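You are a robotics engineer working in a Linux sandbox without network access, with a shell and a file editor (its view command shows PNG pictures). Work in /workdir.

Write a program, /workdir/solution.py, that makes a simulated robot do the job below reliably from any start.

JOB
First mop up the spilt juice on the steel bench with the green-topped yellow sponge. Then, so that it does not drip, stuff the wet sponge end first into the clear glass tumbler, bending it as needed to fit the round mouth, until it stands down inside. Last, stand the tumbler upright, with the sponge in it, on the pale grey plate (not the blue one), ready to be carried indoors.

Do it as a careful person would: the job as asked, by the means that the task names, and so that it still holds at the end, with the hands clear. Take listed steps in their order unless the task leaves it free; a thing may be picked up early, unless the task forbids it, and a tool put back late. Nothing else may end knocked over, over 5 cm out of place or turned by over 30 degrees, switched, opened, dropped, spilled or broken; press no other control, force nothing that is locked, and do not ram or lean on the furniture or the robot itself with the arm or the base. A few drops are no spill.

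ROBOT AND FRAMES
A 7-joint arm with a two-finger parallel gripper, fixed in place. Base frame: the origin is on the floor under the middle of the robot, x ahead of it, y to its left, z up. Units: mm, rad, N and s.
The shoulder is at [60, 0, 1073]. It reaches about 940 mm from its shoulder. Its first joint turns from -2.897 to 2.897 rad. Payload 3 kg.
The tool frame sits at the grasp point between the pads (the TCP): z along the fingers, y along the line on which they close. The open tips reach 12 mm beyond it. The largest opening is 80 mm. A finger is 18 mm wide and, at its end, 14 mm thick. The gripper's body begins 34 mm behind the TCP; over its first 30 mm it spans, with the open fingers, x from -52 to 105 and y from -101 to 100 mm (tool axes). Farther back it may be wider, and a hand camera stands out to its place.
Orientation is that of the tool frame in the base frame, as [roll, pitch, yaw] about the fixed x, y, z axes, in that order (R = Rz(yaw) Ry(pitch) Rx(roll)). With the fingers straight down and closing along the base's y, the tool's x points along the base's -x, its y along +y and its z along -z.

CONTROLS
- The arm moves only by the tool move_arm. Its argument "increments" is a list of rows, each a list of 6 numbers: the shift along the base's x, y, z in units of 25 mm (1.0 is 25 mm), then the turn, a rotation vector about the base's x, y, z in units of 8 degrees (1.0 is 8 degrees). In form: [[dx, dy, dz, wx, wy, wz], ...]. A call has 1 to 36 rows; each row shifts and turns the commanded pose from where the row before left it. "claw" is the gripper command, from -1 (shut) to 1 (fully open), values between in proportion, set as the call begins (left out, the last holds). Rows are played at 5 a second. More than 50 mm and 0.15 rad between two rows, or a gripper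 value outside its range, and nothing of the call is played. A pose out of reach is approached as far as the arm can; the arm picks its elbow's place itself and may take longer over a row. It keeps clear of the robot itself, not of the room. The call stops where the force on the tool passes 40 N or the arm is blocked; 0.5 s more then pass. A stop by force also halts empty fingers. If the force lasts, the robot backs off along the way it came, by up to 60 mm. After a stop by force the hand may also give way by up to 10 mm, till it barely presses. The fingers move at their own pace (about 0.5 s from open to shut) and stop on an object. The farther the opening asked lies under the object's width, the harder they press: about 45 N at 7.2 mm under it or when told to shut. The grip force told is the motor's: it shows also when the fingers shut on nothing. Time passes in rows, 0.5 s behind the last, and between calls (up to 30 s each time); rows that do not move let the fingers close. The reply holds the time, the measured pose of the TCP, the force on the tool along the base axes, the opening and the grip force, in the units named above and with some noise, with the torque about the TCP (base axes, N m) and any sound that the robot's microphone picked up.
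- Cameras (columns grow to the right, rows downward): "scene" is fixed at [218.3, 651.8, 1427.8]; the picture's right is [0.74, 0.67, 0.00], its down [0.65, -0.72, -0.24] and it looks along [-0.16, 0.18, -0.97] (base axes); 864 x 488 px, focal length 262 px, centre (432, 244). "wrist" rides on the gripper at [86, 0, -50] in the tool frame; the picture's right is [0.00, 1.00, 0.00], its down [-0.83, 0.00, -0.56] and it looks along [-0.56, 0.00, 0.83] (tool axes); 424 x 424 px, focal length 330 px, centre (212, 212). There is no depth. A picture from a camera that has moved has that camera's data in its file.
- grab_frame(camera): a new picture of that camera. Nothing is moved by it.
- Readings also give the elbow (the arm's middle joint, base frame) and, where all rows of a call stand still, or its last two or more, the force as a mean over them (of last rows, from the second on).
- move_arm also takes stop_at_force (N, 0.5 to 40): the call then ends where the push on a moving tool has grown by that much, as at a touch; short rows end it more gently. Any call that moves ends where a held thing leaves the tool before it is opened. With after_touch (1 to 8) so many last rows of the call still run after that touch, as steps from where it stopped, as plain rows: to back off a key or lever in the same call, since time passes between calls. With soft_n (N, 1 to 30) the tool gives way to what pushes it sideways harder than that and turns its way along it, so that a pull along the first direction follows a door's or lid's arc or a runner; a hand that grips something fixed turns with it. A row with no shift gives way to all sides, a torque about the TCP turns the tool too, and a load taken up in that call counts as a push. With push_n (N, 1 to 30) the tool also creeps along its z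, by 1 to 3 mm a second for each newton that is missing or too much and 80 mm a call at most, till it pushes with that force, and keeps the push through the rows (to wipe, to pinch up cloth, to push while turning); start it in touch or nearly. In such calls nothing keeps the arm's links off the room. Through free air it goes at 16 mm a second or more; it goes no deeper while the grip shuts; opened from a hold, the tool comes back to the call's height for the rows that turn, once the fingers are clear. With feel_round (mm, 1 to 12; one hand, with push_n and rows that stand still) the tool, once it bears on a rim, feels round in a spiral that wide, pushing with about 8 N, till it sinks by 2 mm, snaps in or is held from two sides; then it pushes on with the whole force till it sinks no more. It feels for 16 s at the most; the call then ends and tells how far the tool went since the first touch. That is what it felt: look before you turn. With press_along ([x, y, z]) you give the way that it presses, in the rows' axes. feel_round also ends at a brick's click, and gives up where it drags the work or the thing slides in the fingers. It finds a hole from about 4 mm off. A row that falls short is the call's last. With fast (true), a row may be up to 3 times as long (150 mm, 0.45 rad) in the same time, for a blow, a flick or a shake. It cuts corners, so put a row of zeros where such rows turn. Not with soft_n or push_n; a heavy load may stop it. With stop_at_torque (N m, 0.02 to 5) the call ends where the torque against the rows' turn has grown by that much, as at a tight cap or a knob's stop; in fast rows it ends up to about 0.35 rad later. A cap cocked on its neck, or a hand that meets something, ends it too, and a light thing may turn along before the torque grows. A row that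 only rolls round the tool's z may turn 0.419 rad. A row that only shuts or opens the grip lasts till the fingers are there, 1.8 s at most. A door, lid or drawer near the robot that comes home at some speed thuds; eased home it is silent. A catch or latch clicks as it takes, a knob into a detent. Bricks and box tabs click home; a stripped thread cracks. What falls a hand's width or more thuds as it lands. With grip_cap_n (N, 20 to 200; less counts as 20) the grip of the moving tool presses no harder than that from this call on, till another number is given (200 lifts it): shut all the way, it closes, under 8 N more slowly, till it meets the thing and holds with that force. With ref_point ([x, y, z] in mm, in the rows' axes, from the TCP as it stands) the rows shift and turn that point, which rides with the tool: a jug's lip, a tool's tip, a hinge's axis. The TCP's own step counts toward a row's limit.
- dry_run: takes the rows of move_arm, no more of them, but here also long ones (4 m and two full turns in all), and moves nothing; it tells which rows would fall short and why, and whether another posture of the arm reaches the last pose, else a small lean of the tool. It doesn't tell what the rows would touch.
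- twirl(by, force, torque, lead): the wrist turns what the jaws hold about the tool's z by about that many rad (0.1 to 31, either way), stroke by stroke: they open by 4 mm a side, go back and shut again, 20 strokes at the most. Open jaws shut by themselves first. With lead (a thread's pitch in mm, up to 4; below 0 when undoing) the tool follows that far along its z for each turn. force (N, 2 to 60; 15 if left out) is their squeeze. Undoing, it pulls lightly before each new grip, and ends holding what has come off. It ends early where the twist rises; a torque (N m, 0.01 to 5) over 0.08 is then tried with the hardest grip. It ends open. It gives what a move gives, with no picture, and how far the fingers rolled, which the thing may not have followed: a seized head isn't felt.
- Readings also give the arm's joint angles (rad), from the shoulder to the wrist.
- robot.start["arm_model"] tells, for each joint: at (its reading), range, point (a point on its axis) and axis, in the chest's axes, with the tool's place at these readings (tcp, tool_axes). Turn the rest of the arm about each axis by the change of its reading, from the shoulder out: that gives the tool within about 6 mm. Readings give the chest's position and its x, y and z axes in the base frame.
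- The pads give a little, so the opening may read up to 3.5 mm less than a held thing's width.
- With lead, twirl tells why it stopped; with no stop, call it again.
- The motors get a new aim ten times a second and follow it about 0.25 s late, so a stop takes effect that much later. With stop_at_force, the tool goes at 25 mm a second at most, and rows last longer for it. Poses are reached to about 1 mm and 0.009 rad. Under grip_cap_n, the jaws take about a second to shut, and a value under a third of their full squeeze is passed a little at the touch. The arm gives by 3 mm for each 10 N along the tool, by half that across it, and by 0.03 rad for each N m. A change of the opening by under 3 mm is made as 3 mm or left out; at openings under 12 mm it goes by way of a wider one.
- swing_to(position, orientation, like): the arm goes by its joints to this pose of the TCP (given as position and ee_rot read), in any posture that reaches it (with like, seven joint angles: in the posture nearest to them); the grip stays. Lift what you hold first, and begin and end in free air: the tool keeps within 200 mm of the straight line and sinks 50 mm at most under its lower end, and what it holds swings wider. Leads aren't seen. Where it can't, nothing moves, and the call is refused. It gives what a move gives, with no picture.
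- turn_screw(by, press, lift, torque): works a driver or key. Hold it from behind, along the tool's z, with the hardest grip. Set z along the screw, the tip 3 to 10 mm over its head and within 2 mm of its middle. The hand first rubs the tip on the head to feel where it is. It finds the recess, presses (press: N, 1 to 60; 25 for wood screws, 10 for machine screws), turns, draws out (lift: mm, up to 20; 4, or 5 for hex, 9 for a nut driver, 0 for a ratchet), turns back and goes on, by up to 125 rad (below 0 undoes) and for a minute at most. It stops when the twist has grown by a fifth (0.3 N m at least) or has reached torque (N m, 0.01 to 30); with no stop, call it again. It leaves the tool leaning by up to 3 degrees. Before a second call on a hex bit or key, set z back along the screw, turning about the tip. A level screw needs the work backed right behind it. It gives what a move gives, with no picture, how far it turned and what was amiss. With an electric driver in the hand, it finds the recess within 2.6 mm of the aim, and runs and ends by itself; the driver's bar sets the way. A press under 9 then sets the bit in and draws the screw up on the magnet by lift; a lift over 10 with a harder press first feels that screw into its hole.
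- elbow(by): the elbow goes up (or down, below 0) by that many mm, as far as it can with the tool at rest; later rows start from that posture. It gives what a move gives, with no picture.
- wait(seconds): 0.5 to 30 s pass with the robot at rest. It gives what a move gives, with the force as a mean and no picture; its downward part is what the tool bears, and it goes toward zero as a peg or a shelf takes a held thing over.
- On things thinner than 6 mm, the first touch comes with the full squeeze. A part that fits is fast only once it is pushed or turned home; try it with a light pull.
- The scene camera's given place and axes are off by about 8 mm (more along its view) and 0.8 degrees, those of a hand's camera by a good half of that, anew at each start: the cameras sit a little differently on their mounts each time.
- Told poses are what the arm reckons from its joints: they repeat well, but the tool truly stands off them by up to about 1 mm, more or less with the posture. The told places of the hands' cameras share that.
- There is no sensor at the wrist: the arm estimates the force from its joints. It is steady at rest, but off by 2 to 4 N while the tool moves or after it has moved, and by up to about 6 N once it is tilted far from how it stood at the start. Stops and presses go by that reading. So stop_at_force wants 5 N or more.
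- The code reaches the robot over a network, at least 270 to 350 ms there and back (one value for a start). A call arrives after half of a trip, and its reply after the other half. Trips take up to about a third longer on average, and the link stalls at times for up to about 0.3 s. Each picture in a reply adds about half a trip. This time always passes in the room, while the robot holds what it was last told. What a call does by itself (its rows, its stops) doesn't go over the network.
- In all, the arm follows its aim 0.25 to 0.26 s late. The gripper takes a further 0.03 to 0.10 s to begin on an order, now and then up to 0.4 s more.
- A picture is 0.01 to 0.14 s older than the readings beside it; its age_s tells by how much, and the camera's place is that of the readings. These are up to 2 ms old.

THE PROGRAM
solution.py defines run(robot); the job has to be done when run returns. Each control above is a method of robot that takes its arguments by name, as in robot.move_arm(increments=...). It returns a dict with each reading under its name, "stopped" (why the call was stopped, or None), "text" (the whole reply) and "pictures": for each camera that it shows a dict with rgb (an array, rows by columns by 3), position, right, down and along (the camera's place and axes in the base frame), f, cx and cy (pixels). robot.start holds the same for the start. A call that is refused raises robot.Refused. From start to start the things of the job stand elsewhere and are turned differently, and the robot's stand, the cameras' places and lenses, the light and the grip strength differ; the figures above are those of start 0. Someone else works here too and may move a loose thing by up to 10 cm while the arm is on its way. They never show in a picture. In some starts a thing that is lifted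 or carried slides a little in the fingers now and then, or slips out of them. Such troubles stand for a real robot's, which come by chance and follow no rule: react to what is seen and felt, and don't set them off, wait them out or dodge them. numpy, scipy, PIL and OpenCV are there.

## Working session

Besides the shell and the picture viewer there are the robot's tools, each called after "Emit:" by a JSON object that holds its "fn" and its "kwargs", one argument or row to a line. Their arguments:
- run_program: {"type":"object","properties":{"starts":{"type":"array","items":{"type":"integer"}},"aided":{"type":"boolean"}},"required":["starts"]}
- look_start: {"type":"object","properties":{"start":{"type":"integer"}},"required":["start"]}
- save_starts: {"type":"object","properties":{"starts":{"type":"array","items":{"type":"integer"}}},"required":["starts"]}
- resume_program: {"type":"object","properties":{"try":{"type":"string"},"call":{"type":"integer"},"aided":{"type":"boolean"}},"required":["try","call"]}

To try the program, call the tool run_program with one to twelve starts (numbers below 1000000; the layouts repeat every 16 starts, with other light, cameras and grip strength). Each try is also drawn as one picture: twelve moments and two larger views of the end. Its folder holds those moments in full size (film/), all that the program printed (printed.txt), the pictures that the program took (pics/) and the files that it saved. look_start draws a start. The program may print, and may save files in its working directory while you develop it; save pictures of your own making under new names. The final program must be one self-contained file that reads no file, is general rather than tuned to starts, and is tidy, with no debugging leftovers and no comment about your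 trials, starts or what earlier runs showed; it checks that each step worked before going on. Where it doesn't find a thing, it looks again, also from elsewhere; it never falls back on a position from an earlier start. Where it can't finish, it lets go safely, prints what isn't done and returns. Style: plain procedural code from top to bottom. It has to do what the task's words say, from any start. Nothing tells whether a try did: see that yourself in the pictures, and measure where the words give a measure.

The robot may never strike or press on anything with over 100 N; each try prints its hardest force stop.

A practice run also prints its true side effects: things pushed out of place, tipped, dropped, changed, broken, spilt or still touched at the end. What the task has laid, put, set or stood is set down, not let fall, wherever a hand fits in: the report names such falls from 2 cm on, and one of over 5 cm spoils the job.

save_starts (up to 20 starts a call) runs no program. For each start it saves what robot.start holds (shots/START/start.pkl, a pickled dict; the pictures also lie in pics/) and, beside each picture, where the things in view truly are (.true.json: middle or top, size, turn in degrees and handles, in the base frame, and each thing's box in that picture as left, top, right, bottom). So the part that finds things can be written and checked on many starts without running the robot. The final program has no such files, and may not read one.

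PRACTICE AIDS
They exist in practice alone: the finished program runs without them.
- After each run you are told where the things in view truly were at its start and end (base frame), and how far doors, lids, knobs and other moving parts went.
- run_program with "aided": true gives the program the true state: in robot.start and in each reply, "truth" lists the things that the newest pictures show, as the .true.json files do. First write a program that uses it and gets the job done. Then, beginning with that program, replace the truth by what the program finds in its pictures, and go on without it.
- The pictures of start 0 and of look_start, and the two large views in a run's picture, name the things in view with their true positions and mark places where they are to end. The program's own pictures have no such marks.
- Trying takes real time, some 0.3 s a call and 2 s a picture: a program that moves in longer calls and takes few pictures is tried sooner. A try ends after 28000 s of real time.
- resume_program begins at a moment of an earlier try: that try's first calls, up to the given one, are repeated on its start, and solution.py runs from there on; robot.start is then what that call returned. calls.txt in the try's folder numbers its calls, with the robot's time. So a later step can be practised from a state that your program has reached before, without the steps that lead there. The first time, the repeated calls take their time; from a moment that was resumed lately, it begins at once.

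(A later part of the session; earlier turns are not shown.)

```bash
                 held=None, load=np.zeros((0, 3)), mopped=False, stuffed=False, seated=False)
    note(robot.start)


def let_go():
    """Sets down whatever is still in the fingers and takes the hand up."""
    if state["held"] == "tumbler":
        put_tumbler_down(at_height(state["aim"], state["bench"] + RIM_HEIGHT - PINCH_DEPTH))
    elif state["held"]:
        lower_to(at_height(state["aim"], state["bench"] + hanging(state["aim"])), 10.0)
        release()
    move(raised(state["aim"]), speed=80.0)


def work():
    """Does what is still to be done; True once the tumbler is seen on the plate with the sponge in it."""
    if "juice" not in state:
        survey()
        calibrate()
        state["juice"] = locate("spill")["points"]
    end = inspect_tumbler() if state["stuffed"] else None
    if not end:
        state.update(stuffed=False, seated=False, wipe=plan_wipe(state["juice"]))
        take_sponge_by_its_end()
        mop()
        stuff()
        return False
    if not state["seated"] or end["top"][2] > state["stand"] + SEATED_HEIGHT + 8:
        end = seat(end)
    locate("plate")
    if apart(state["rim"], state["plate"]) < 34:
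        return True
    carry_to_plate(*take_tumbler(end))
    return False


def run(robot):
    begin(robot)
    for _ in range(10):
        try:
            if work():
                print("Done: the juice is mopped up and the tumbler stands on the grey plate with the sponge in it.")
                return
        except (RuntimeError, robot.Refused) as setback:
            print("Setback:", setback)
            let_go()
    print("Not done.")
EOF
python3 - <<'EOF'
p='/workdir/src/2_vision.py'; s=open(p).read()
a=s.index('def find_sponge'); b=s.index('def juice_map')
s=s[:a]+'''def find_sponge(view, near, reach):
    """The sponge as it lies: green side up or, after a fall, on another side."""
    green, yellow = sponge_colours(view)
    bench, (length, width, thickness) = state["bench"], SPONGE
    both = cv2.morphologyEx((green | yellow).astype(np.uint8), cv2.MORPH_CLOSE, np.ones((3, 3))) > 0
    found = []
    for mask in blobs(both, 250):
        if apart(to_plane(view, outline(mask).mean(0), UP * (bench + thickness)), near) > reach:
            continue
        tries = [(top, length, width, thickness - GREEN_LAYER, thickness, 0.0) for top in blobs(mask & green, 0.35 * mask.sum())]
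        if state["handled"]:
            tries += [(mask, a, b, 0, c, 1.0) for a, b, c in
                      ((length, width, thickness), (length, thickness, width), (width, thickness, length))]
        for patch, a, b, low, high, doubt in tries:
            centre, az, misfit = fit_block(view, patch, a, b, bench + low, bench + high)
            score = (1 - (misfit + doubt) / 10) * (0.5 if cut_off(view, patch) else 1.0)
            found.append(dict(centre=np.r_[centre, bench + high / 2], az=az, size=np.array([a, b, high]), score=score))
    return max((sponge for sponge in found if sponge["score"] > 0.1), key=lambda sponge: sponge["score"], default=None)


'''+s[b:]
open(p,'w').write(s)
p='/workdir/src/4_job.py'; s=open(p).read()
s=s.replace('mopped=False,','handled=False, mopped=False,').replace('''        state["held"] = "sponge"
''','''        state.update(held="sponge", handled=True)
''')
open(p,'w').write(s)
EOF
cat > dev/footer.py <<'EOF'


# ---- development logging
import functools as _ft, pickle as _pk, time as _tm, traceback as _tb
_log = open("log.txt", "w"); _views = []; _depth = [0]; _calls = [0]
def _fmt(x):
    if isinstance(x, dict): return "{" + ", ".join("%s:%s" % (k, _fmt(v)) for k, v in x.items() if k not in ("view", "pixels", "points", "rgb", "free", "light", "red", "blue", "frame")) + "}" if "rgb" not in x else "view#%s" % x.get("n")
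    if isinstance(x, np.ndarray): return str(np.round(x, 1).tolist()) if x.size < 12 else "arr%s" % (x.shape,)
    if isinstance(x, (float, np.floating)): return "%.2f" % x
    if isinstance(x, (tuple, list)): return "(" + ", ".join(_fmt(v) for v in x[:6]) + ")"
    return getattr(x, "__name__", None) or str(x)
def _w(*a): _log.write(" " * _depth[0] + " ".join(str(x) for x in a) + "\n"); _log.flush()
def _trace(name, enter):
    f = globals()[name]
    @_ft.wraps(f)
    def g(*a, **k):
        if enter: _w(">", name, "t=%s" % state["reply"]["clock"], _fmt(a) if name in ("locate",) else ""); _depth[0] += 1
        try: r = f(*a, **k)
        finally: _depth[0] -= enter
        if not enter or r is not None and name != "locate": _w("=", name, _fmt(a[0]) if a and isinstance(a[0], dict) and "rgb" in a[0] else "", _fmt(r))
        return r
    globals()[name] = g
for _n in "survey calibrate locate take_sponge lay_sponge_on_spill mop stuff seat take_tumbler carry_to_plate put_tumbler_down let_go".split(): _trace(_n, 1)
for _n in "find_rim find_plate find_sponge find_spill fit_mount sponge_in_hand sponge_in_tumbler juice_left plan_wipe lower_to".split(): _trace(_n, 0)
class _Spy:
    def __init__(s, r): s.r = r; s.start = r.start; s.Refused = r.Refused
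    def __getattr__(s, n):
        def call(**k):
            _calls[0] += 1
            r = getattr(s.r, n)(**k)
            if n == "grab_frame":
                tr = {t["name"]: t for t in r.get("truth", [])}
                _views.append(dict(cam=r["pictures"][k["camera"]], truth=tr, state={a: b for a, b in state.items() if a not in ("robot", "arm", "reply")}, opening=state["reply"]["opening"]))
                _w("c%d look #%d" % (_calls[0], len(_views) - 1), *["%s%s%s" % (a[:3], tr[a]["centre"], " tilt%s" % tr[a]["tilt"] if tr[a].get("tilt") else "") for a in ("sponge", "tumbler", "serving plate") if a in tr])
            elif "position" in r:
                e = np.degrees(r["ee_rot"])
                _w("c%d %s n=%d t=%s" % (_calls[0], n, len(k.get("increments", [])), r["clock"]), r["position"], "az%.0f tl%.0f" % (e[2], -e[1]), "F", r["force"], "op", r["opening"], "gf", r["gripper_force"], "q", np.round(r["joint angles"], 1).tolist(), r["stopped"] or "", r.get("sound", ""))
            return r
        return call
_look = look
def look():
    v = _look(); v["n"] = len(_views) - 1; return v
_print = print
def print(*a): _w("PRINT", *a); _print(*a)
_run = run
def run(robot):
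    try: _run(_Spy(robot))
    except Exception: _w(_tb.format_exc()); raise
    finally: _pk.dump(_views, open("views.pkl", "wb"))
EOF
cat > build.sh <<'EOF'
#!/bin/bash
cd /workdir; cat src/[0-9]*.py > final.py; if [ "$1" = final ]; then cp final.py solution.py; else cat final.py dev/footer.py "$@" > solution.py; fi; python3 -m py_compile solution.py
EOF
chmod +x build.sh; ./build.sh
```

```text
(no output)
```

Emit:
{"fn": "run_program", "kwargs": {
  "starts": [13,3],
  "aided": true
}}

```text
start 13: the program ran to its end; ended at 877 s after 446 calls; force stops 0; side effects: none; picture: runs/009_start13/film.png
truly, at the start (base frame, mm): sponge middle [451.0, 536.0, 876.0]; glass top [283.0, 487.0, 872.0], turned 103.0 degrees; tumbler middle [283.0, 487.0, 906.0], turned 103.0 degrees; serving plate middle [30.0, 750.0, 872.0], turned 0.0 degrees; smoker box lid middle [380.0, 786.0, 908.0], turned to -0.0 degrees (shut 0.0, open 110.0)
truly, at the end (base frame, mm): sponge middle [92.0, 525.0, 907.0]; glass top [283.0, 487.0, 872.0], turned 103.0 degrees; tumbler middle [283.0, 487.0, 906.0], turned 103.0 degrees; serving plate middle [30.0, 750.0, 872.0], turned 0.0 degrees; smoker box lid middle [380.0, 786.0, 908.0], turned to -0.0 degrees (shut 0.0, open 110.0); smoker box middle [380.0, 790.0, 883.0], turned 0.0 degrees
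truly, parts that move: smoker box lid turns from 0 (shut) to 110 (open) degrees: -0 at the start, -0 to -0 on the way, -0 at the end; left bench drawer slides from 0 (shut) to 380 (open) mm: 0 at the start, 0 to 0 on the way, 0 at the end
Setback: the sponge has slid in the fingers
Setback: the sponge cannot be taken by its end
Setback: the sponge cannot be taken by its end
Setback: the sponge cannot be taken by its end
Setback: the sponge cannot be taken by its end
Setback: the sponge cannot be taken by its end
Setback: the sponge cannot be taken by its end
Setback: the sponge cannot be taken by its end
Setback: the sponge cannot be taken by its end
Setback: the sponge cannot be taken by its end
Not done.

start 3: the program ran to its end; ended at 936 s after 431 calls; force stops 0; side effects: none; picture: runs/009_start3/film.png
truly, at the start (base frame, mm): sponge middle [314.0, 533.0, 876.0]; glass top [428.0, 614.0, 872.0], turned 179.0 degrees; tumbler middle [428.0, 614.0, 906.0], turned 179.0 degrees; serving plate middle [77.0, 857.0, 872.0], turned 85.0 degrees
truly, at the end (base frame, mm): sponge middle [144.0, 527.0, 907.0]; glass top [428.0, 614.0, 872.0], turned 179.0 degrees; tumbler middle [428.0, 614.0, 906.0], turned 179.0 degrees; serving plate middle [77.0, 857.0, 872.0], turned 85.0 degrees; smoker box lid middle [430.0, 786.0, 908.0], turned to -0.0 degrees (shut 0.0, open 110.0); smoker box middle [430.0, 790.0, 883.0], turned 0.0 degrees
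truly, parts that move: smoker box lid turns from 0 (shut) to 110 (open) degrees: -0 at the start, -0 to -0 on the way, -0 at the end; left bench drawer slides from 0 (shut) to 380 (open) mm: 0 at the start, 0 to 0 on the way, 0 at the end
Setback: the sponge does not go into the mouth
Setback: the sponge does not go into the mouth
Setback: the sponge does not go into the mouth
Setback: the sponge has slid in the fingers
Setback: the sponge cannot be taken by its end
Setback: the sponge cannot be taken by its end
Setback: the sponge cannot be taken by its end
Setback: the sponge cannot be taken by its end
Setback: the sponge cannot be taken by its end
Setback: the sponge cannot be taken by its end
Not done.
```

```bash
cd /workdir; cat > dev/lg.sh <<'EOF'
#!/bin/bash
# usage: lg.sh run from to [pattern to drop]
sed -n "$2,$3p" /workdir/runs/$1/log.txt | grep -Ev "${4:-^$}" | sed -E 's/ q \[[^]]*\]//; s/\.0([],])/\1/g; s/ ser\[[^]]*\]//; s/^ +//' | cut -c1-190
EOF
chmod +x dev/lg.sh; grep -n "> mop\|> stuff\|PRINT" runs/009_start13/log.txt | head -5; n=$(grep -n "> mop" runs/009_start13/log.txt | head -1 | cut -d: -f1); dev/lg.sh 009_start13 $((n-3)) $((n+36))
```

```text
79:> mop t=73.6 
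87:> stuff t=100.0 
99:PRINT Setback: the sponge has slid in the fingers
182:PRINT Setback: the sponge cannot be taken by its end
265:PRINT Setback: the sponge cannot be taken by its end
= take_sponge  {centre:[92.4, 526, 875], az:44.83, size:[92.5, 62.5, 30], score:0.92}
c37 look #13 spo[94, 526, 876] tum[283, 487, 906]
= sponge_in_hand view#13 {tip:[56.5, 0.1, 53.9], along:[0.8, -0, 0.6], reach:77.93, skew:0.16, droop:0.00, width:64.45}
> mop t=73.6 
c38 move_arm n=36 t=82.1 [45.6, 499.5, 878.1] az45 tl37 F [0.2, -2.5, -0.6] op 46.4 gf 5.5  
c39 move_arm n=36 t=90.1 [81.5, 516.9, 878.1] az45 tl37 F [-2.2, -1.4, -1.7] op 46.4 gf 5.7  
c40 move_arm n=18 t=94.5 [76.9, 468.6, 878.4] az45 tl37 F [-2, -0.8, -2.5] op 46.4 gf 5.7  
c41 move_arm n=5 t=96.4 [76.3, 468.3, 907.5] az45 tl37 F [-2.6, -0.8, -2.7] op 46.4 gf 5.7  
c42 move_arm n=14 t=100.0 [211.6, 387.3, 1157.4] az56 tl27 F [-3.5, -1.2, -2.3] op 46.4 gf 5.0  
c43 look #14 spo[228, 412, 1145] tum[283, 487, 906]
= juice_left  []
> stuff t=100.0 
c44 look #15 spo[228, 412, 1144] tum[283, 487, 906]
= sponge_in_hand view#15 {tip:[54.9, -0.3, 56.7], along:[0.7, -0, 0.7], reach:78.81, skew:0.52, droop:2.30, width:64.45}
c45 move_arm n=16 t=105.1 [289.7, 488.1, 1057.4] az-1 tl-48 F [-1, 0.2, -1.6] op 46.4 gf 5.2  
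c46 look #16 spo[287, 488, 1026] tum[283, 487, 906]
= sponge_in_hand view#16 {tip:[98.1, 25, -46.7], along:[0.9, -0.1, -0.5], reach:105.71, skew:5.43, droop:-68.10, width:64.45}
> lay_sponge_on_spill t=105.1 
c47 move_arm n=14 t=109.2 [99.7, 530.5, 956.1] az45 tl-48 F [0, 1.2, -2.1] op 46.4 gf 5.0  
c48 move_arm n=7 t=111.5 [99.3, 530.9, 936.6] az45 tl-48 F [1.1, 1, -0.7] op 46.4 gf 5.1  
= lower_to  -0.53
c49 move_arm n=4 t=113.3 [99.2, 530.8, 936.6] az45 tl-48 F [1.1, 1.1, -1.9] op 79.9 gf 0.0  
c50 move_arm n=5 t=115.1 [98.9, 530.9, 1023.6] az45 tl-48 F [-0.2, 0.1, -1.3] op 79.9 gf 0.1  
PRINT Setback: the sponge has slid in the fingers
> let_go t=115.1 
= plan_wipe  45.00
> locate t=115.1 (sponge)
c51 move_arm n=13 t=118.6 [64.9, 484.2, 1076.2] az57 tl27 F [-3.1, -0.9, -2] op 79.9 gf 0.1  
c52 look #17 spo[100, 531, 907] tum[283, 487, 906]
= find_sponge view#17 {centre:[100.2, 532, 906.2], az:135.21, size:[62.5, 30, 92.5], score:0.78}
> take_sponge t=118.6 
c53 move_arm n=20 t=123.9 [103.2, 533.2, 980.3] az-45 tl0 F [-0.4, -0.3, -3.3] op 79.9 gf 0.1  
c54 look #18 spo[100, 531, 907] tum[283, 487, 906]
= find_sponge view#18 {centre:[97.6, 531.6, 906.2], az:130.75, size:[62.5, 30, 92.5], score:0.71}
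= find_rim view#18 None
c55 move_arm n=6 t=126.6 [100.2, 532.1, 973] az-49 tl0 F [0.2, 1.9, 0.1] op 79.9 gf 0.1  
c56 move_arm n=10 t=129.4 [100, 532.5, 942.5] az-49 tl0 F [-0.5, 0.6, -1.2] op 79.9 gf 0.0  
= lower_to  -0.96
c57 move_arm n=4 t=131.4 [100, 532.4, 942.6] az-49 tl0 F [-0.7, 0.5, -1.2] op 18.0 gf 8.1  
= take_sponge  {centre:[97.6, 531.6, 906.2], az:130.75, size:[62.5, 30, 92.5], score:0.71}
```

```bash
cd /workdir && ls -la . src dev runs && cat build.sh && cat src/0_head.py src/1_arm.py
```

```text
.:
total 140
drwxr-xr-x  9 agent agent  4096 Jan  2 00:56 .
drwxr-xr-x 22 root  root   4096 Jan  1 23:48 ..
drwxr-xr-x  2 agent agent  4096 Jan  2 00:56 __pycache__
-rwxr-xr-x  1 agent agent   196 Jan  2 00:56 build.sh
drwxr-xr-x  2 agent agent  4096 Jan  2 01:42 dev
-rw-r--r--  1 agent agent 46993 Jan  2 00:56 final.py
drwxr-xr-x  2 agent agent  4096 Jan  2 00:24 pics
drwxr-xr-x 25 agent agent  4096 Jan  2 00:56 runs
drwxr-xr-x 18 agent agent  4096 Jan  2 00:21 shots
-rw-r--r--  1 agent agent 50010 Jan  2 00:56 solution.py
drwxr-xr-x  2 agent agent  4096 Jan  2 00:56 src
drwxr-xr-x  3 agent agent  4096 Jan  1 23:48 start0

dev:
total 116
drwxr-xr-x 2 agent agent  4096 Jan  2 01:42 .
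drwxr-xr-x 9 agent agent  4096 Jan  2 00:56 ..
-rw-r--r-- 1 agent agent  1961 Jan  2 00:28 base.py
-rw-r--r-- 1 agent agent   168 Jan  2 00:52 consts.py
-rw-r--r-- 1 agent agent  1116 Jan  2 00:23 e1.py
-rw-r--r-- 1 agent agent  1126 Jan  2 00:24 e2.py
-rw-r--r-- 1 agent agent   695 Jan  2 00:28 e3.py
-rw-r--r-- 1 agent agent   635 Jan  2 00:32 e4.py
-rw-r--r-- 1 agent agent  1106 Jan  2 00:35 e5.py
-rw-r--r-- 1 agent agent  1320 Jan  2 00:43 e6.py
-rw-r--r-- 1 agent agent  3017 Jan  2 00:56 footer.py
-rw-r--r-- 1 agent agent   719 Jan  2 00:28 io_.py
-rw-r--r-- 1 agent agent  3169 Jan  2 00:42 kin.py
-rwxr-xr-x 1 agent agent   208 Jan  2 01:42 lg.sh
-rw-r--r-- 1 agent agent   576 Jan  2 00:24 mont.py
-rw-r--r-- 1 agent agent  6176 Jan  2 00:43 motion.py
-rw-r--r-- 1 agent agent  1108 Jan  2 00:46 t1.py
-rw-r--r-- 1 agent agent   673 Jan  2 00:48 t2.py
-rw-r--r-- 1 agent agent   589 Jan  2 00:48 t3.py
-rw-r--r-- 1 agent agent  1272 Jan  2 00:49 t4.py
-rw-r--r-- 1 agent agent  1173 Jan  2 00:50 t5.py
-rw-r--r-- 1 agent agent   967 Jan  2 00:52 t6.py
-rw-r--r-- 1 agent agent   731 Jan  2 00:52 t7.py
-rw-r--r-- 1 agent agent   425 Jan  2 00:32 tv.py
-rw-r--r-- 1 agent agent 12979 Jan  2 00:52 vision.py

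runs:
total 100
drwxr-xr-x 25 agent agent 4096 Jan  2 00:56 .
drwxr-xr-x  9 agent agent 4096 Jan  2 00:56 ..
drwxr-xr-x  4 agent agent 4096 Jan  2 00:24 002_start13
drwxr-xr-x  4 agent agent 4096 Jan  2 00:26 003_start13
drwxr-xr-x  4 agent agent 4096 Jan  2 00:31 004_start13
drwxr-xr-x  4 agent agent 4096 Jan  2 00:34 005_start13
drwxr-xr-x  4 agent agent 4096 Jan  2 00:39 006_start13
drwxr-xr-x  4 agent agent 4096 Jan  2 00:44 007_start0
drwxr-xr-x  4 agent agent 4096 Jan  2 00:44 007_start1
drwxr-xr-x  4 agent agent 4096 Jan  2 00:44 007_start2
drwxr-xr-x  4 agent agent 4096 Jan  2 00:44 007_start3
drwxr-xr-x  4 agent agent 4096 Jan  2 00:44 007_start4
drwxr-xr-x  4 agent agent 4096 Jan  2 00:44 007_start5
drwxr-xr-x  4 agent agent 4096 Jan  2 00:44 007_start6
drwxr-xr-x  4 agent agent 4096 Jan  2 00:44 007_start7
drwxr-xr-x  4 agent agent 4096 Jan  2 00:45 008_start24
drwxr-xr-x  4 agent agent 4096 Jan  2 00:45 008_start25
drwxr-xr-x  4 agent agent 4096 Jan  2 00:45 008_start26
drwxr-xr-x  4 agent agent 4096 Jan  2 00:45 008_start27
drwxr-xr-x  4 agent agent 4096 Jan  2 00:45 008_start28
drwxr-xr-x  4 agent agent 4096 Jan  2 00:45 008_start29
drwxr-xr-x  4 agent agent 4096 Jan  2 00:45 008_start30
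drwxr-xr-x  4 agent agent 4096 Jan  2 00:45 008_start31
drwxr-xr-x  4 agent agent 4096 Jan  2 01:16 009_start13
drwxr-xr-x  4 agent agent 4096 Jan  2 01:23 009_start3

src:
total 68
drwxr-xr-x 2 agent agent  4096 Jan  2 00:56 .
drwxr-xr-x 9 agent agent  4096 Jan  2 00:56 ..
-rw-r--r-- 1 agent agent  1728 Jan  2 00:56 0_head.py
-rw-r--r-- 1 agent agent  9019 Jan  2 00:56 1_arm.py
-rw-r--r-- 1 agent agent 14048 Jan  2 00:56 2_vision.py
-rw-r--r-- 1 agent agent  4512 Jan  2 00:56 3_seek.py
-rw-r--r-- 1 agent agent 17686 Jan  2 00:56 4_job.py
#!/bin/bash
cd /workdir; cat src/[0-9]*.py > final.py; if [ "$1" = final ]; then cp final.py solution.py; else cat final.py dev/footer.py "$@" > solution.py; fi; python3 -m py_compile solution.py
"""Mops up the juice, stuffs the sponge into the tumbler and stands the tumbler on the grey plate.

A pose is [x, y, z, az, tilt, roll] in mm and degrees: az is the heading of the hand's camera side,
and a positive tilt swings the fingers from straight down towards that heading.
A step that does not work out raises RuntimeError; the robot then lets go, looks again and goes on.
"""
import itertools

import cv2
import numpy as np
from scipy import ndimage
from scipy.optimize import least_squares
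from scipy.spatial.transform import Rotation

UP = np.array([0.0, 0.0, 1.0])
BENCH_HEIGHT = 860.0                    # first guess; measured from the tumbler's rim
SPONGE = np.array([92.5, 62.5, 30.0])   # length, width and thickness as they show in a picture
GREEN_LAYER = 4.0
RIM_RADIUS, RIM_HEIGHT, WALL_TAPER = 38.4, 91.0, 2.5
SEATED_HEIGHT = 106.0                   # top of the sponge when it stands on the tumbler's floor
PLATE_RADIUS, PLATE_HEIGHT, PLATE_FLOOR = 133.0, 24.0, 6.0

GRIP_HEIGHT, SPONGE_OPENING = 21.0, 45.0
END_TILT, END_OFFSET = 40.0, 31.0       # the grip on the sponge's end: lean of the hand, way from the middle
PINCH_DEPTH, PINCH_OPENING = 9.0, 16.0  # the grip on the tumbler's wall

LENS_AT = np.array([86.0, 0.0, -50.0])
LENS_AXES = np.array([[0.0, -0.8283, -0.5603], [1.0, 0.0, 0.0], [0.0, -0.5603, 0.8283]])
HAND_BOXES = [((-9, 9), (-54, 54), (-12, 12)), ((-10, 10), (-70, 70), (-34, -20)),
              ((-35, 35), (-102, 102), (-95, -34)), ((-52, 105), (-30, 30), (-95, -34)),
              ((-60, 60), (-60, 60), (-260, -95))]
HAND = np.array([point for box in HAND_BOXES
                 for point in itertools.product(*(np.linspace(a, b, (b - a) // 20 + 2) for a, b in box))])

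state = {}


# ---------------------------------------------------------------- geometry and reach

def wrap(degrees):
    return (degrees + 180.0) % 360.0 - 180.0


def heading(degrees):
    return np.array([np.cos(np.radians(degrees)), np.sin(np.radians(degrees)), 0.0])


def around(count):
    return np.array([heading(angle) for angle in np.arange(count) * 360.0 / count])


def apart(a, b):
    """Distance as seen from above."""
    return np.linalg.norm(np.asarray(a)[..., :2] - np.asarray(b)[..., :2], axis=-1)


def bearing(point):
    """Direction of a point as seen from the shoulder."""
    offset = point[:2] - state["arm"]["point"][0, :2]
    return np.degrees(np.arctan2(offset[1], offset[0]))


def axes(pose):
    return Rotation.from_euler("ZYX", [pose[3], -pose[4], 180.0 + pose[5]], degrees=True).as_matrix()


def pose_of(position, tool):
    az, pitch, roll = Rotation.from_matrix(tool).as_euler("ZYX", degrees=True)
    return np.r_[position, az, -pitch, wrap(roll - 180.0)]


def shifted(pose, shift):
    return np.r_[pose[:3] + shift, pose[3:]]


def at_height(pose, z):
    return np.r_[pose[:2], z, pose[3:]]


def forward(q):
    """TCP, tool axes, and a point and axis of each joint."""
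    arm = state["arm"]
    turn, shift, points, hinges = np.eye(3), np.zeros(3), [], []
    for point, axis, angle in zip(arm["point"], arm["axis"], q - arm["at"]):
        points.append(turn @ point + shift)
        hinges.append(turn @ axis)
        step = cv2.Rodrigues(axis * angle)[0]
        shift = shift + turn @ (point - step @ point)
        turn = turn @ step
    return turn @ arm["tcp"] + shift, turn @ arm["tool"], np.array(points), np.array(hinges)


def solve(pose, q):
    """Joint angles for a pose, found from q on, and how strained they are (1 or more: not usable)."""
    low, high = state["arm"]["range"].T
    goal, weight = axes(pose), np.array([1, 1, 0.5, 1, 1, 1, 1])
    for _ in range(20):
        tcp, tool, points, hinges = forward(q)
        error = np.r_[(pose[:3] - tcp) / 300, cv2.Rodrigues(goal @ tool.T)[0].ravel()]
        if np.linalg.norm(error) < 2e-3:
            room = min((q - low).min() / 0.35, (high - q).min() / 0.35, (q[3] - 0.55) / 0.5, (q[5] - 0.2) / 0.4)
            return q, float(np.clip(1 - room, 0, 1))
        jacobian = np.vstack([np.cross(hinges, tcp - points).T / 300, hinges.T]) * weight
        step = weight * (jacobian.T @ np.linalg.solve(jacobian @ jacobian.T + 1e-3 * np.eye(6), error))
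        q = np.clip(q + step * min(1.0, 0.4 / np.abs(step).max()), low, high)
    return q, 1.0 + np.linalg.norm(error)


def wrist_roll(pose):
    """About where the last joint stands in a pose."""
    return np.radians(wrap(bearing(pose) - pose[3] - 135.0) - 45.0)


def strain(poses):
    """How strained a short run of poses is, and the elbow-up posture at the first of them."""
    roll, options = wrist_roll(poses[0]), []
    for seed in [roll] + [roll - np.sign(roll) * 2 * np.pi] * int(abs(roll + 0.785) > 2.2):
        q = np.clip([np.radians(bearing(poses[0])), 0.4, 0, 1.7, 0, 1.2, seed], *state["arm"]["range"].T)
        first, worst = q, cost = solve(poses[0], q)
        for pose in poses[1:] if worst < 1 else ():
            q, cost = solve(pose, q)
            worst = max(worst, cost)
        options.append((worst, first))
    return min(options, key=lambda option: option[0])


def easiest(options):
    """Of (cost, poses) options, the one that is cheapest once strain is counted; None if none is in reach."""
    best = None
    for cost, poses in sorted(options, key=lambda option: option[0]):
        if best and cost >= best[0]:
            break
        strained = strain(poses)[0]
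        if strained < 1 and (not best or cost + 3 * strained < best[0]):
            best = (cost + 3 * strained, poses)
    return best


def choose(options, purpose):
    best = easiest(options)
    if not best:
        raise RuntimeError("no clear pose in reach " + purpose)
    return best[1]


def turning(pose):
    """A small cost for turning the wrist from where it is."""
    return abs(wrist_roll(pose) - state["reply"]["joint angles"][6]) / 6


def crowding(pose, keep=None):
    """A cost for the hand coming near the tumbler or the plate, or reaching low towards the bench's back."""
    points = pose[:3] + HAND @ axes(pose).T
    height, cost = points[:, 2] - state["bench"], 0.0
    for name, radius, top in (("rim", RIM_RADIUS, RIM_HEIGHT), ("plate", PLATE_RADIUS, PLATE_HEIGHT)):
        if name != keep:
            gap = np.maximum(apart(points, state[name]) - radius, height - top).min() - 3
            cost += max(0.0, 1 - gap / 25) * 2 + max(0.0, 8 - gap)
    behind = np.minimum(points[:, 1] - pose[1] - 60, 58 - height).max()
    return cost + max(0.0, behind) / 8


# ---------------------------------------------------------------- moving

def note(reply):
    """Keeps the newest readings and the pose that the arm is told to hold."""
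    pose = pose_of(reply["position"], Rotation.from_euler("xyz", reply["ee_rot"]).as_matrix())
    state.update(reply=reply, pose=pose)
    if reply["stopped"] or "aim" not in state or np.linalg.norm(state["aim"][:3] - pose[:3]) > 6:
        state["aim"] = pose
    return reply


def unwound(start, goal, q):
    """The goal with its heading counted the way round that the wrist can turn, and the joints there."""
    turn, options = wrap(goal[3] - start[3]), []
    for extra in (0.0, -np.sign(turn) * 360.0):
        end, joints, costs = np.r_[goal[:3], start[3] + turn + extra, goal[4:]], q, []
        for pose in np.linspace(start, end, 2 + int(abs(turn + extra) / 30))[1:]:
            joints, cost = solve(pose, joints)
            costs.append(cost)
        options.append((max(costs) + costs[-1] + abs(extra) / 1200, end, joints))
        if max(costs) < 0.3 or abs(turn) < 5:
            break
    return min(options, key=lambda option: option[0])[1:]


def move(*goals, speed=170.0, **options):
    """Moves through poses on straight legs, easing in and out. False if a call was stopped."""
    start, q, rows = state["aim"], np.array(state["reply"]["joint angles"]), []
    for goal in goals:
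        goal, q = unwound(start, goal, q)
        seconds = max(np.linalg.norm(goal[:3] - start[:3]) / speed, np.linalg.norm(goal[3:] - start[3:]) / 36.0)
        if seconds > 0.002:
            count = int(np.ceil(seconds * 5)) + 2
            steps = np.minimum(3, np.minimum(np.arange(count) + 1, count - np.arange(count)))
            rows += [start + share * (goal - start) for share in np.cumsum(steps) / steps.sum()]
            start = goal
    for first in range(0, len(rows), 36):
        poses = [state["aim"]] + rows[first:first + 36]
        increments = [np.r_[(b[:3] - a[:3]) / 25, Rotation.from_matrix(axes(b) @ axes(a).T).as_rotvec(degrees=True) / 8].tolist()
                      for a, b in zip(poses, poses[1:])]
        state["aim"] = poses[-1]
        if note(state["robot"].move_arm(increments=increments, **options))["stopped"]:
            return False
    return True


def grip(opening, rows=4):
    for _ in range(2):
        if not note(state["robot"].move_arm(increments=[[0.0] * 6] * rows, claw=opening / 40.0 - 1.0))["stopped"]:
            break


def holding():
    """Whether the fingers press on something."""
    return state["reply"]["gripper_force"] > 1.5 and state["reply"]["opening"] > 1.2


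def go(*goals, **options):
    """Moves through poses, and makes sure that the hand arrives and keeps what it holds."""
    for _ in range(2):
        arrived = move(*goals, **options)
        if state["held"] and not holding():
            lost, state["held"] = state["held"], None
            raise RuntimeError("the %s slipped out of the fingers" % lost)
        if arrived:
            return
        if "left the tool" not in state["reply"]["stopped"]:
            break
    raise RuntimeError("the arm was stopped: %s" % state["reply"]["stopped"])


def hanging(pose):
    """How far the hand, with what it holds, reaches under the TCP."""
    return -(np.vstack([HAND, state["load"]]) @ axes(pose)[2]).min()


def raised(pose, *others):
    """The pose, lifted as far as needed to pass over the tumbler in it and in the others."""
    floor = state["bench"] + state["tallest"] + 18
    return at_height(pose, max(pose[2], floor + max(hanging(other) for other in (pose, *others))))


def travel(goal, **options):
    """Goes up, across and down to a pose."""
    start = state["aim"]
    if apart(start, goal) < 12 and np.abs(wrap(goal[3:] - start[3:])).max() < 8:
        go(goal, **options)
    else:
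        go(raised(start, goal), raised(goal, start), goal, **options)


def lower_to(pose, force, speed=20.0):
    """Goes gently down to a pose; returns how far above it the hand was held up."""
    for _ in range(3):
        before = state["pose"][2]
        if move(pose, speed=speed, stop_at_force=force) or not 3 < before - state["pose"][2] or state["pose"][2] < pose[2] + 3:
            break
    return state["pose"][2] - pose[2]
```

```bash
cd /workdir && cat src/2_vision.py
```

```text
# ---------------------------------------------------------------- pictures

def mounted(view, mount=None):
    """Place and axes (right, down, along) of the wrist camera, corrected for how it sits on its mount."""
    mount = state["mount"] if mount is None else mount
    return view["origin"] + view["frame"] @ mount[:3], view["frame"] @ cv2.Rodrigues(np.radians(mount[3:]))[0]


def to_pixels(view, points, mount=None):
    origin, frame = mounted(view, mount)
    local = (points - origin) @ frame
    return view["centre"] + view["f"] * local[..., :2] / np.maximum(local[..., 2:], 1.0)


def to_plane(view, pixels, point, normal=UP, mount=None):
    """Where the sight lines through the pixels meet a plane."""
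    origin, frame = mounted(view, mount)
    pixels = (np.asarray(pixels, float) - view["centre"]) / view["f"]
    sight = np.concatenate([pixels, np.ones_like(pixels[..., :1])], -1) @ frame.T
    return origin + sight * (((point - origin) @ normal) / (sight @ normal))[..., None]


def make_view(picture, opening):
    rgb = picture["rgb"].astype(np.float32)
    rows, columns = np.indices(rgb.shape[:2])
    fingers = (rows > 0.68 * rgb.shape[0]) & (np.abs(columns - picture["cx"]) > 1.65 * opening - 40)
    soft = cv2.GaussianBlur(rgb, (0, 0), 1.0) + 4
    tint = np.log(soft[..., [0, 2]] / soft[..., [1]])
    steel = ~fingers & (np.abs(tint - [-0.03, 0.08]).max(-1) < 0.16) & (soft.max(-1) < 235) & (soft.min(-1) > 35)
    cast = np.median(tint[steel], axis=0) if steel.mean() > 0.03 else np.array([-0.03, 0.08])
    return dict(
        origin=np.array(picture["position"], float), f=picture["f"], centre=np.array([picture["cx"], picture["cy"]]) - 0.5,
        frame=Rotation.from_matrix(np.array([picture["right"], picture["down"], picture["along"]]).T).as_matrix(),
        rgb=picture["rgb"], free=~fingers, light=np.log(rgb.mean(-1) + 8),
        red=(tint[..., 0] - cast[0]).astype(np.float32), blue=(tint[..., 1] - cast[1]).astype(np.float32))


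def look():
    return make_view(state["robot"].grab_frame(camera="wrist")["pictures"]["wrist"], state["reply"]["opening"])


def sample(view, layer, points):
    """A layer of the picture at points in the room; NaN where the camera does not show them."""
    pixels = to_pixels(view, points).astype(np.float32)
    layer = np.where(view["free"], layer, np.nan).astype(np.float32)
    return cv2.remap(layer, pixels[..., 0], pixels[..., 1], cv2.INTER_LINEAR, borderValue=np.nan)


def grid(centre, half, step, z):
    offsets = np.arange(-half, half + step / 2, step)
    x, y = np.meshgrid(centre[0] + offsets, centre[1] + offsets)
    return np.stack([x, y, np.full_like(x, z)], -1)


def circle_votes(view, z, radii, near, reach, step, vote):
    """For each centre on a grid, the best mean vote of the picture along circles about it."""
    margin = int(max(radii) / step) + 6
    count = 2 * int(reach / step) + 1
    points = grid(near, (margin + count // 2) * step, step, z)
    pixels_per_step = step * view["f"] / np.linalg.norm(np.r_[near[:2], z] - view["origin"])
    light = sample(view, cv2.GaussianBlur(view["light"], (0, 0), 0.5 * pixels_per_step), points)
    best = np.zeros((count, count))
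    for radius in radii:
        total, seen = np.zeros((count, count), np.float32), np.zeros((count, count), np.float32)
        for way in around(60):
            def at(out, aside=0.0):
                x, y = margin + way[:2] * (radius / step + out) + aside * np.array([-way[1], way[0]])
                return cv2.warpAffine(light, np.array([[1, 0, -x], [0, 1, -y]]), (count, count))
            votes = vote(at)
            shown = np.isfinite(votes)
            total += np.where(shown, votes, 0)
            seen += shown
        best = np.maximum(best, total / np.maximum(seen, 45))
    return best, points[margin:-margin, margin:-margin]


def dark_line(at):
    return np.clip(np.minimum(at(-2.5), at(2.5)) - at(0), -0.05, 0.08) / 0.08


def find_rim(view, near, reach, least=0.45):
    """The tumbler's rim as a thin dark ring: its centre, how clear it is, and its pixels."""
    z = state["stand"] + RIM_HEIGHT
    votes, centres = circle_votes(view, z, RIM_RADIUS + np.array([-2, -0.7, 0.7, 2]), near, reach, 1.5, dark_line)
    centre, score = centres[np.unravel_index(votes.argmax(), votes.shape)], votes.max()
    if score < least:
        return None
    ways, radii = around(120), RIM_RADIUS + np.arange(-8, 8.01, 0.25)
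    light = sample(view, view["light"], centre + ways[:, None] * radii[:, None])
    light = ndimage.gaussian_filter(light, (0.7, 3), mode=("wrap", "nearest"), truncate=2)
    depth = np.nan_to_num(np.minimum(light[:, :-28], light[:, 28:]) - light[:, 14:-14], nan=-1.0)
    points = (centre + ways * radii[14:-14][depth.argmax(1), None])[depth.max(1) > 0.03]
    if len(points) < 30:
        return None
    fit = least_squares(lambda c: np.hypot(*(points[:, :2] - c[:2]).T) - c[2], np.r_[centre[:2], RIM_RADIUS],
                        loss="cauchy", f_scale=0.4)
    points = points[np.abs(fit.fun) < 1.2]
    if len(points) < 30:
        return None
    return dict(centre=np.r_[fit.x[:2], z], radius=fit.x[2], score=score, pixels=to_pixels(view, points), view=view)


def fit_mount(rims):
    """How the camera sits on its mount, from several views of the rim: mount, rim centre, misfit."""
    def misfit(x):
        return [apart(to_plane(rim["view"], rim["pixels"], x[6:9], mount=x[:6]), x[6:9]) - RIM_RADIUS for rim in rims]

    guess = np.r_[np.zeros(6), rims[0]["centre"]]
    spread = np.r_[4, 4, 4, 0.4, 0.4, 0.4, 100, 100, 0.5]
    fit = least_squares(lambda x: np.r_[np.concatenate(misfit(x)) / 2.5, (x - guess) / spread], guess,
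                        x_scale=spread, loss="soft_l1")
    return fit.x[:6], fit.x[6:], max(np.median(np.abs(part)) for part in misfit(fit.x))


def clean_edge(at):
    across, along = np.abs(at(1) - at(-1)), np.abs(at(0, 1) - at(0, -1))
    return np.clip(across - 2 * along, -0.05, 0.05) / 0.05


def find_plate(view, near, reach):
    """The round edge of a plate that is pale and has no colour."""
    z = state["bench"] + PLATE_HEIGHT
    votes, centres = circle_votes(view, z, PLATE_RADIUS + np.array([-2.5, 0.0, 2.5]), near, reach, 2.5, clean_edge)
    for _ in range(4):
        best = np.unravel_index(votes.argmax(), votes.shape)
        centre, score = centres[best], votes[best]
        face = centre + around(40)[:, None] * np.array([[90.0], [105.0], [120.0]])
        colour = np.hypot(sample(view, view["red"], face), sample(view, view["blue"], face))
        if score > 0.3 and (colour < 0.2).sum() > 0.85 * np.isfinite(colour).sum() > 0:
            return dict(centre=centre, score=score)
        votes[np.linalg.norm(centres - centre, axis=-1) < 40] = 0
    return None


def sponge_colours(view):
    green = (view["red"] < -0.28) & (view["blue"] < -0.15)
    yellow = (view["blue"] < -0.5) & (view["red"] < 0.27) & ~green
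    return green, yellow


def blobs(mask, least):
    count, labels, stats, _ = cv2.connectedComponentsWithStats(mask.astype(np.uint8), connectivity=4)
    return [labels == k for k in range(1, count) if stats[k, cv2.CC_STAT_AREA] >= least]


def outline(mask):
    contours = cv2.findContours(mask.astype(np.uint8), cv2.RETR_EXTERNAL, cv2.CHAIN_APPROX_NONE)[0]
    return max(contours, key=len)[:, 0].astype(float)


def cut_off(view, mask):
    """Whether a patch runs out of the picture or behind a finger."""
    shown = cv2.erode(view["free"].astype(np.uint8), np.ones((5, 5)), borderValue=0)
    return bool((mask & (shown == 0)).any())


def block(centre, az, length, width, low, high):
    """Points on the outline of an upright block with rounded corners."""
    ways = around(24)
    ring = np.sign(ways + [1e-6, 1e-6, 0]) * [length / 2 - 7, width / 2 - 7, 0] + 7 * ways
    ring = ring @ axes([0, 0, 0, az, 0, 180]).T + [centre[0], centre[1], 0]
    return np.vstack([ring + low * UP, ring + high * UP])


def fit_block(view, mask, length, width, low, high):
    """Fits the block's silhouette to a patch: centre, heading of its length, misfit in mm."""
    ways, edge = around(32)[:, :2], outline(mask)
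    extent = (edge @ ways.T).max(0) + 0.4
    points = to_plane(view, edge, UP * (low + high) / 2)
    scale = np.linalg.norm(points.mean(0) - view["origin"]) / view["f"]
    (x, y), _, angle = cv2.minAreaRect(points[:, :2].astype(np.float32))
    fits = [least_squares(
        lambda p: scale * ((to_pixels(view, block(p, p[2], length, width, low, high)) @ ways.T).max(0) - extent),
        [x, y, az], diff_step=1e-4, max_nfev=15) for az in (angle + 360, angle + 450)]
    fit = min(fits, key=lambda fit: fit.cost)
    return fit.x[:2], fit.x[2] % 180, float(np.sqrt(np.mean(fit.fun ** 2)))


def find_sponge(view, near, reach):
    """The sponge as it lies: green side up or, after a fall, on another side."""
    green, yellow = sponge_colours(view)
    bench, (length, width, thickness) = state["bench"], SPONGE
    both = cv2.morphologyEx((green | yellow).astype(np.uint8), cv2.MORPH_CLOSE, np.ones((3, 3))) > 0
    found = []
    for mask in blobs(both, 250):
        if apart(to_plane(view, outline(mask).mean(0), UP * (bench + thickness)), near) > reach:
            continue
        tries = [(top, length, width, thickness - GREEN_LAYER, thickness, 0.0) for top in blobs(mask & green, 0.35 * mask.sum())]
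        if state["handled"]:
            tries += [(mask, a, b, 0, c, 1.0) for a, b, c in
                      ((length, width, thickness), (length, thickness, width), (width, thickness, length))]
        for patch, a, b, low, high, doubt in tries:
            centre, az, misfit = fit_block(view, patch, a, b, bench + low, bench + high)
            score = (1 - (misfit + doubt) / 10) * (0.5 if cut_off(view, patch) else 1.0)
            found.append(dict(centre=np.r_[centre, bench + high / 2], az=az, size=np.array([a, b, high]), score=score))
    return max((sponge for sponge in found if sponge["score"] > 0.1), key=lambda sponge: sponge["score"], default=None)


def juice_map(view, near, reach):
    """How orange the bench top looks about a point, on a grid of 1 mm."""
    points = grid(near, reach, 1.0, state["bench"])
    green, yellow = sponge_colours(view)
    sponge = cv2.dilate(cv2.morphologyEx(green.astype(np.uint8), cv2.MORPH_OPEN, np.ones((5, 5))), np.ones((9, 9)))
    return sample(view, np.where(sponge, np.nan, view["red"] - view["blue"]), points), points


def find_spill(view, near, reach):
    """A flat orange patch with bare steel all round it."""
    orange, points = juice_map(view, near, reach)
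    red, blue = sample(view, view["red"], points), sample(view, view["blue"], points)
    light = sample(view, cv2.GaussianBlur(view["light"], (0, 0), 2.0), points)
    rough = np.hypot(*np.gradient(light)) > 0.03
    found = []
    for mask in blobs(cv2.morphologyEx((orange > 0.2).astype(np.uint8), cv2.MORPH_OPEN, np.ones((3, 3))), 600):
        away = cv2.distanceTransform((~mask).astype(np.uint8), cv2.DIST_L2, 3)
        ring = (away > 8) & (away < 28)
        steel = ((np.hypot(red, blue) < 0.13) & ~rough)[ring].mean()
        hue = np.median(red[mask] / orange[mask])
        plump = cv2.distanceTransform(mask.astype(np.uint8), cv2.DIST_L2, 3).max()
        if mask.sum() < 25000 and plump > 12 and 0.25 < hue < 0.62 and steel > 0.6:
            found.append(dict(centre=points[mask].mean(0), points=points[mask], score=steel, hue=hue))
    return max(found, key=lambda spill: spill["score"], default=None)


def sponge_in_hand(view, width=None):
    """The free end of the sponge that is held by its other end, in tool axes.

    While the sponge still lies flat its width is measured; later that width tells how far the end droops.
    """
    tool, tcp = axes(state["pose"]), state["pose"][:3]
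    green = ((view["red"] + view["blue"] < -0.5) & (view["red"] < -0.12)).astype(np.uint8)
    green = cv2.morphologyEx(cv2.morphologyEx(green, cv2.MORPH_CLOSE, np.ones((9, 9))), cv2.MORPH_OPEN, np.ones((9, 9)))
    patch = max(blobs(green, 8000), key=np.sum, default=None)
    if patch is None:
        return None
    edge = outline(patch)
    edge = edge[(edge[:, 1] < edge[:, 1].min() + 130) & (edge[:, 1] > 1)]
    if len(edge) < 200:
        return None

    def face(x):
        return Rotation.from_euler("YZ", [-END_TILT - (x[3] if width else 0), -x[2]], degrees=True).as_matrix() * [1, -1, -1]

    def misfit(x):
        frame = tool @ face(x)
        anchor = tcp + (SPONGE[2] - GRIP_HEIGHT) * frame[:, 2]
        flat = (to_plane(view, edge, anchor, frame[:, 2]) - anchor) @ frame
        beyond = np.stack([flat[:, 0] - x[0], np.abs(flat[:, 1] - x[1]) - (width or x[3]) / 2], -1) + 7
        return np.linalg.norm(np.maximum(beyond, 0), axis=1) + np.minimum(beyond.max(1), 0) - 7

    guess = [END_OFFSET + SPONGE[0] / 2, 0.0, 0.0, 0.0 if width else SPONGE[1]]
    fit = least_squares(misfit, least_squares(misfit, guess, loss="soft_l1").x, loss="cauchy", f_scale=0.3)
    if np.median(np.abs(fit.fun)) > 0.8:
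        return None
    return dict(tip=face(fit.x) @ [fit.x[0], fit.x[1], SPONGE[2] / 2 + 1 - GRIP_HEIGHT], along=face(fit.x)[:, 0],
                reach=fit.x[0], skew=fit.x[2], droop=fit.x[3] if width else 0.0, width=width or fit.x[3])


def sponge_in_tumbler(view):
    """The upper end of a sponge that stands in the tumbler, seen from straight above, or None."""
    green, yellow = sponge_colours(view)
    level = np.r_[state["rim"][:2], state["stand"] + SEATED_HEIGHT]
    for patch in sorted(blobs(yellow, 1200), key=np.sum, reverse=True):
        points = to_plane(view, outline(patch), level)
        middle, sides, angle = cv2.minAreaRect(points[:, :2].astype(np.float32))
        if apart(middle, level) < 22 and 52 < max(sides) < 110 and min(sides) < 0.75 * max(sides):
            lens = mounted(view)[0]
            share = state["width"] / max(sides)
            top = lens + (np.r_[middle, level[2]] - lens) * share
            return dict(top=top, across=angle + (90.0 if sides[0] > sides[1] else 0.0))
    return None
```

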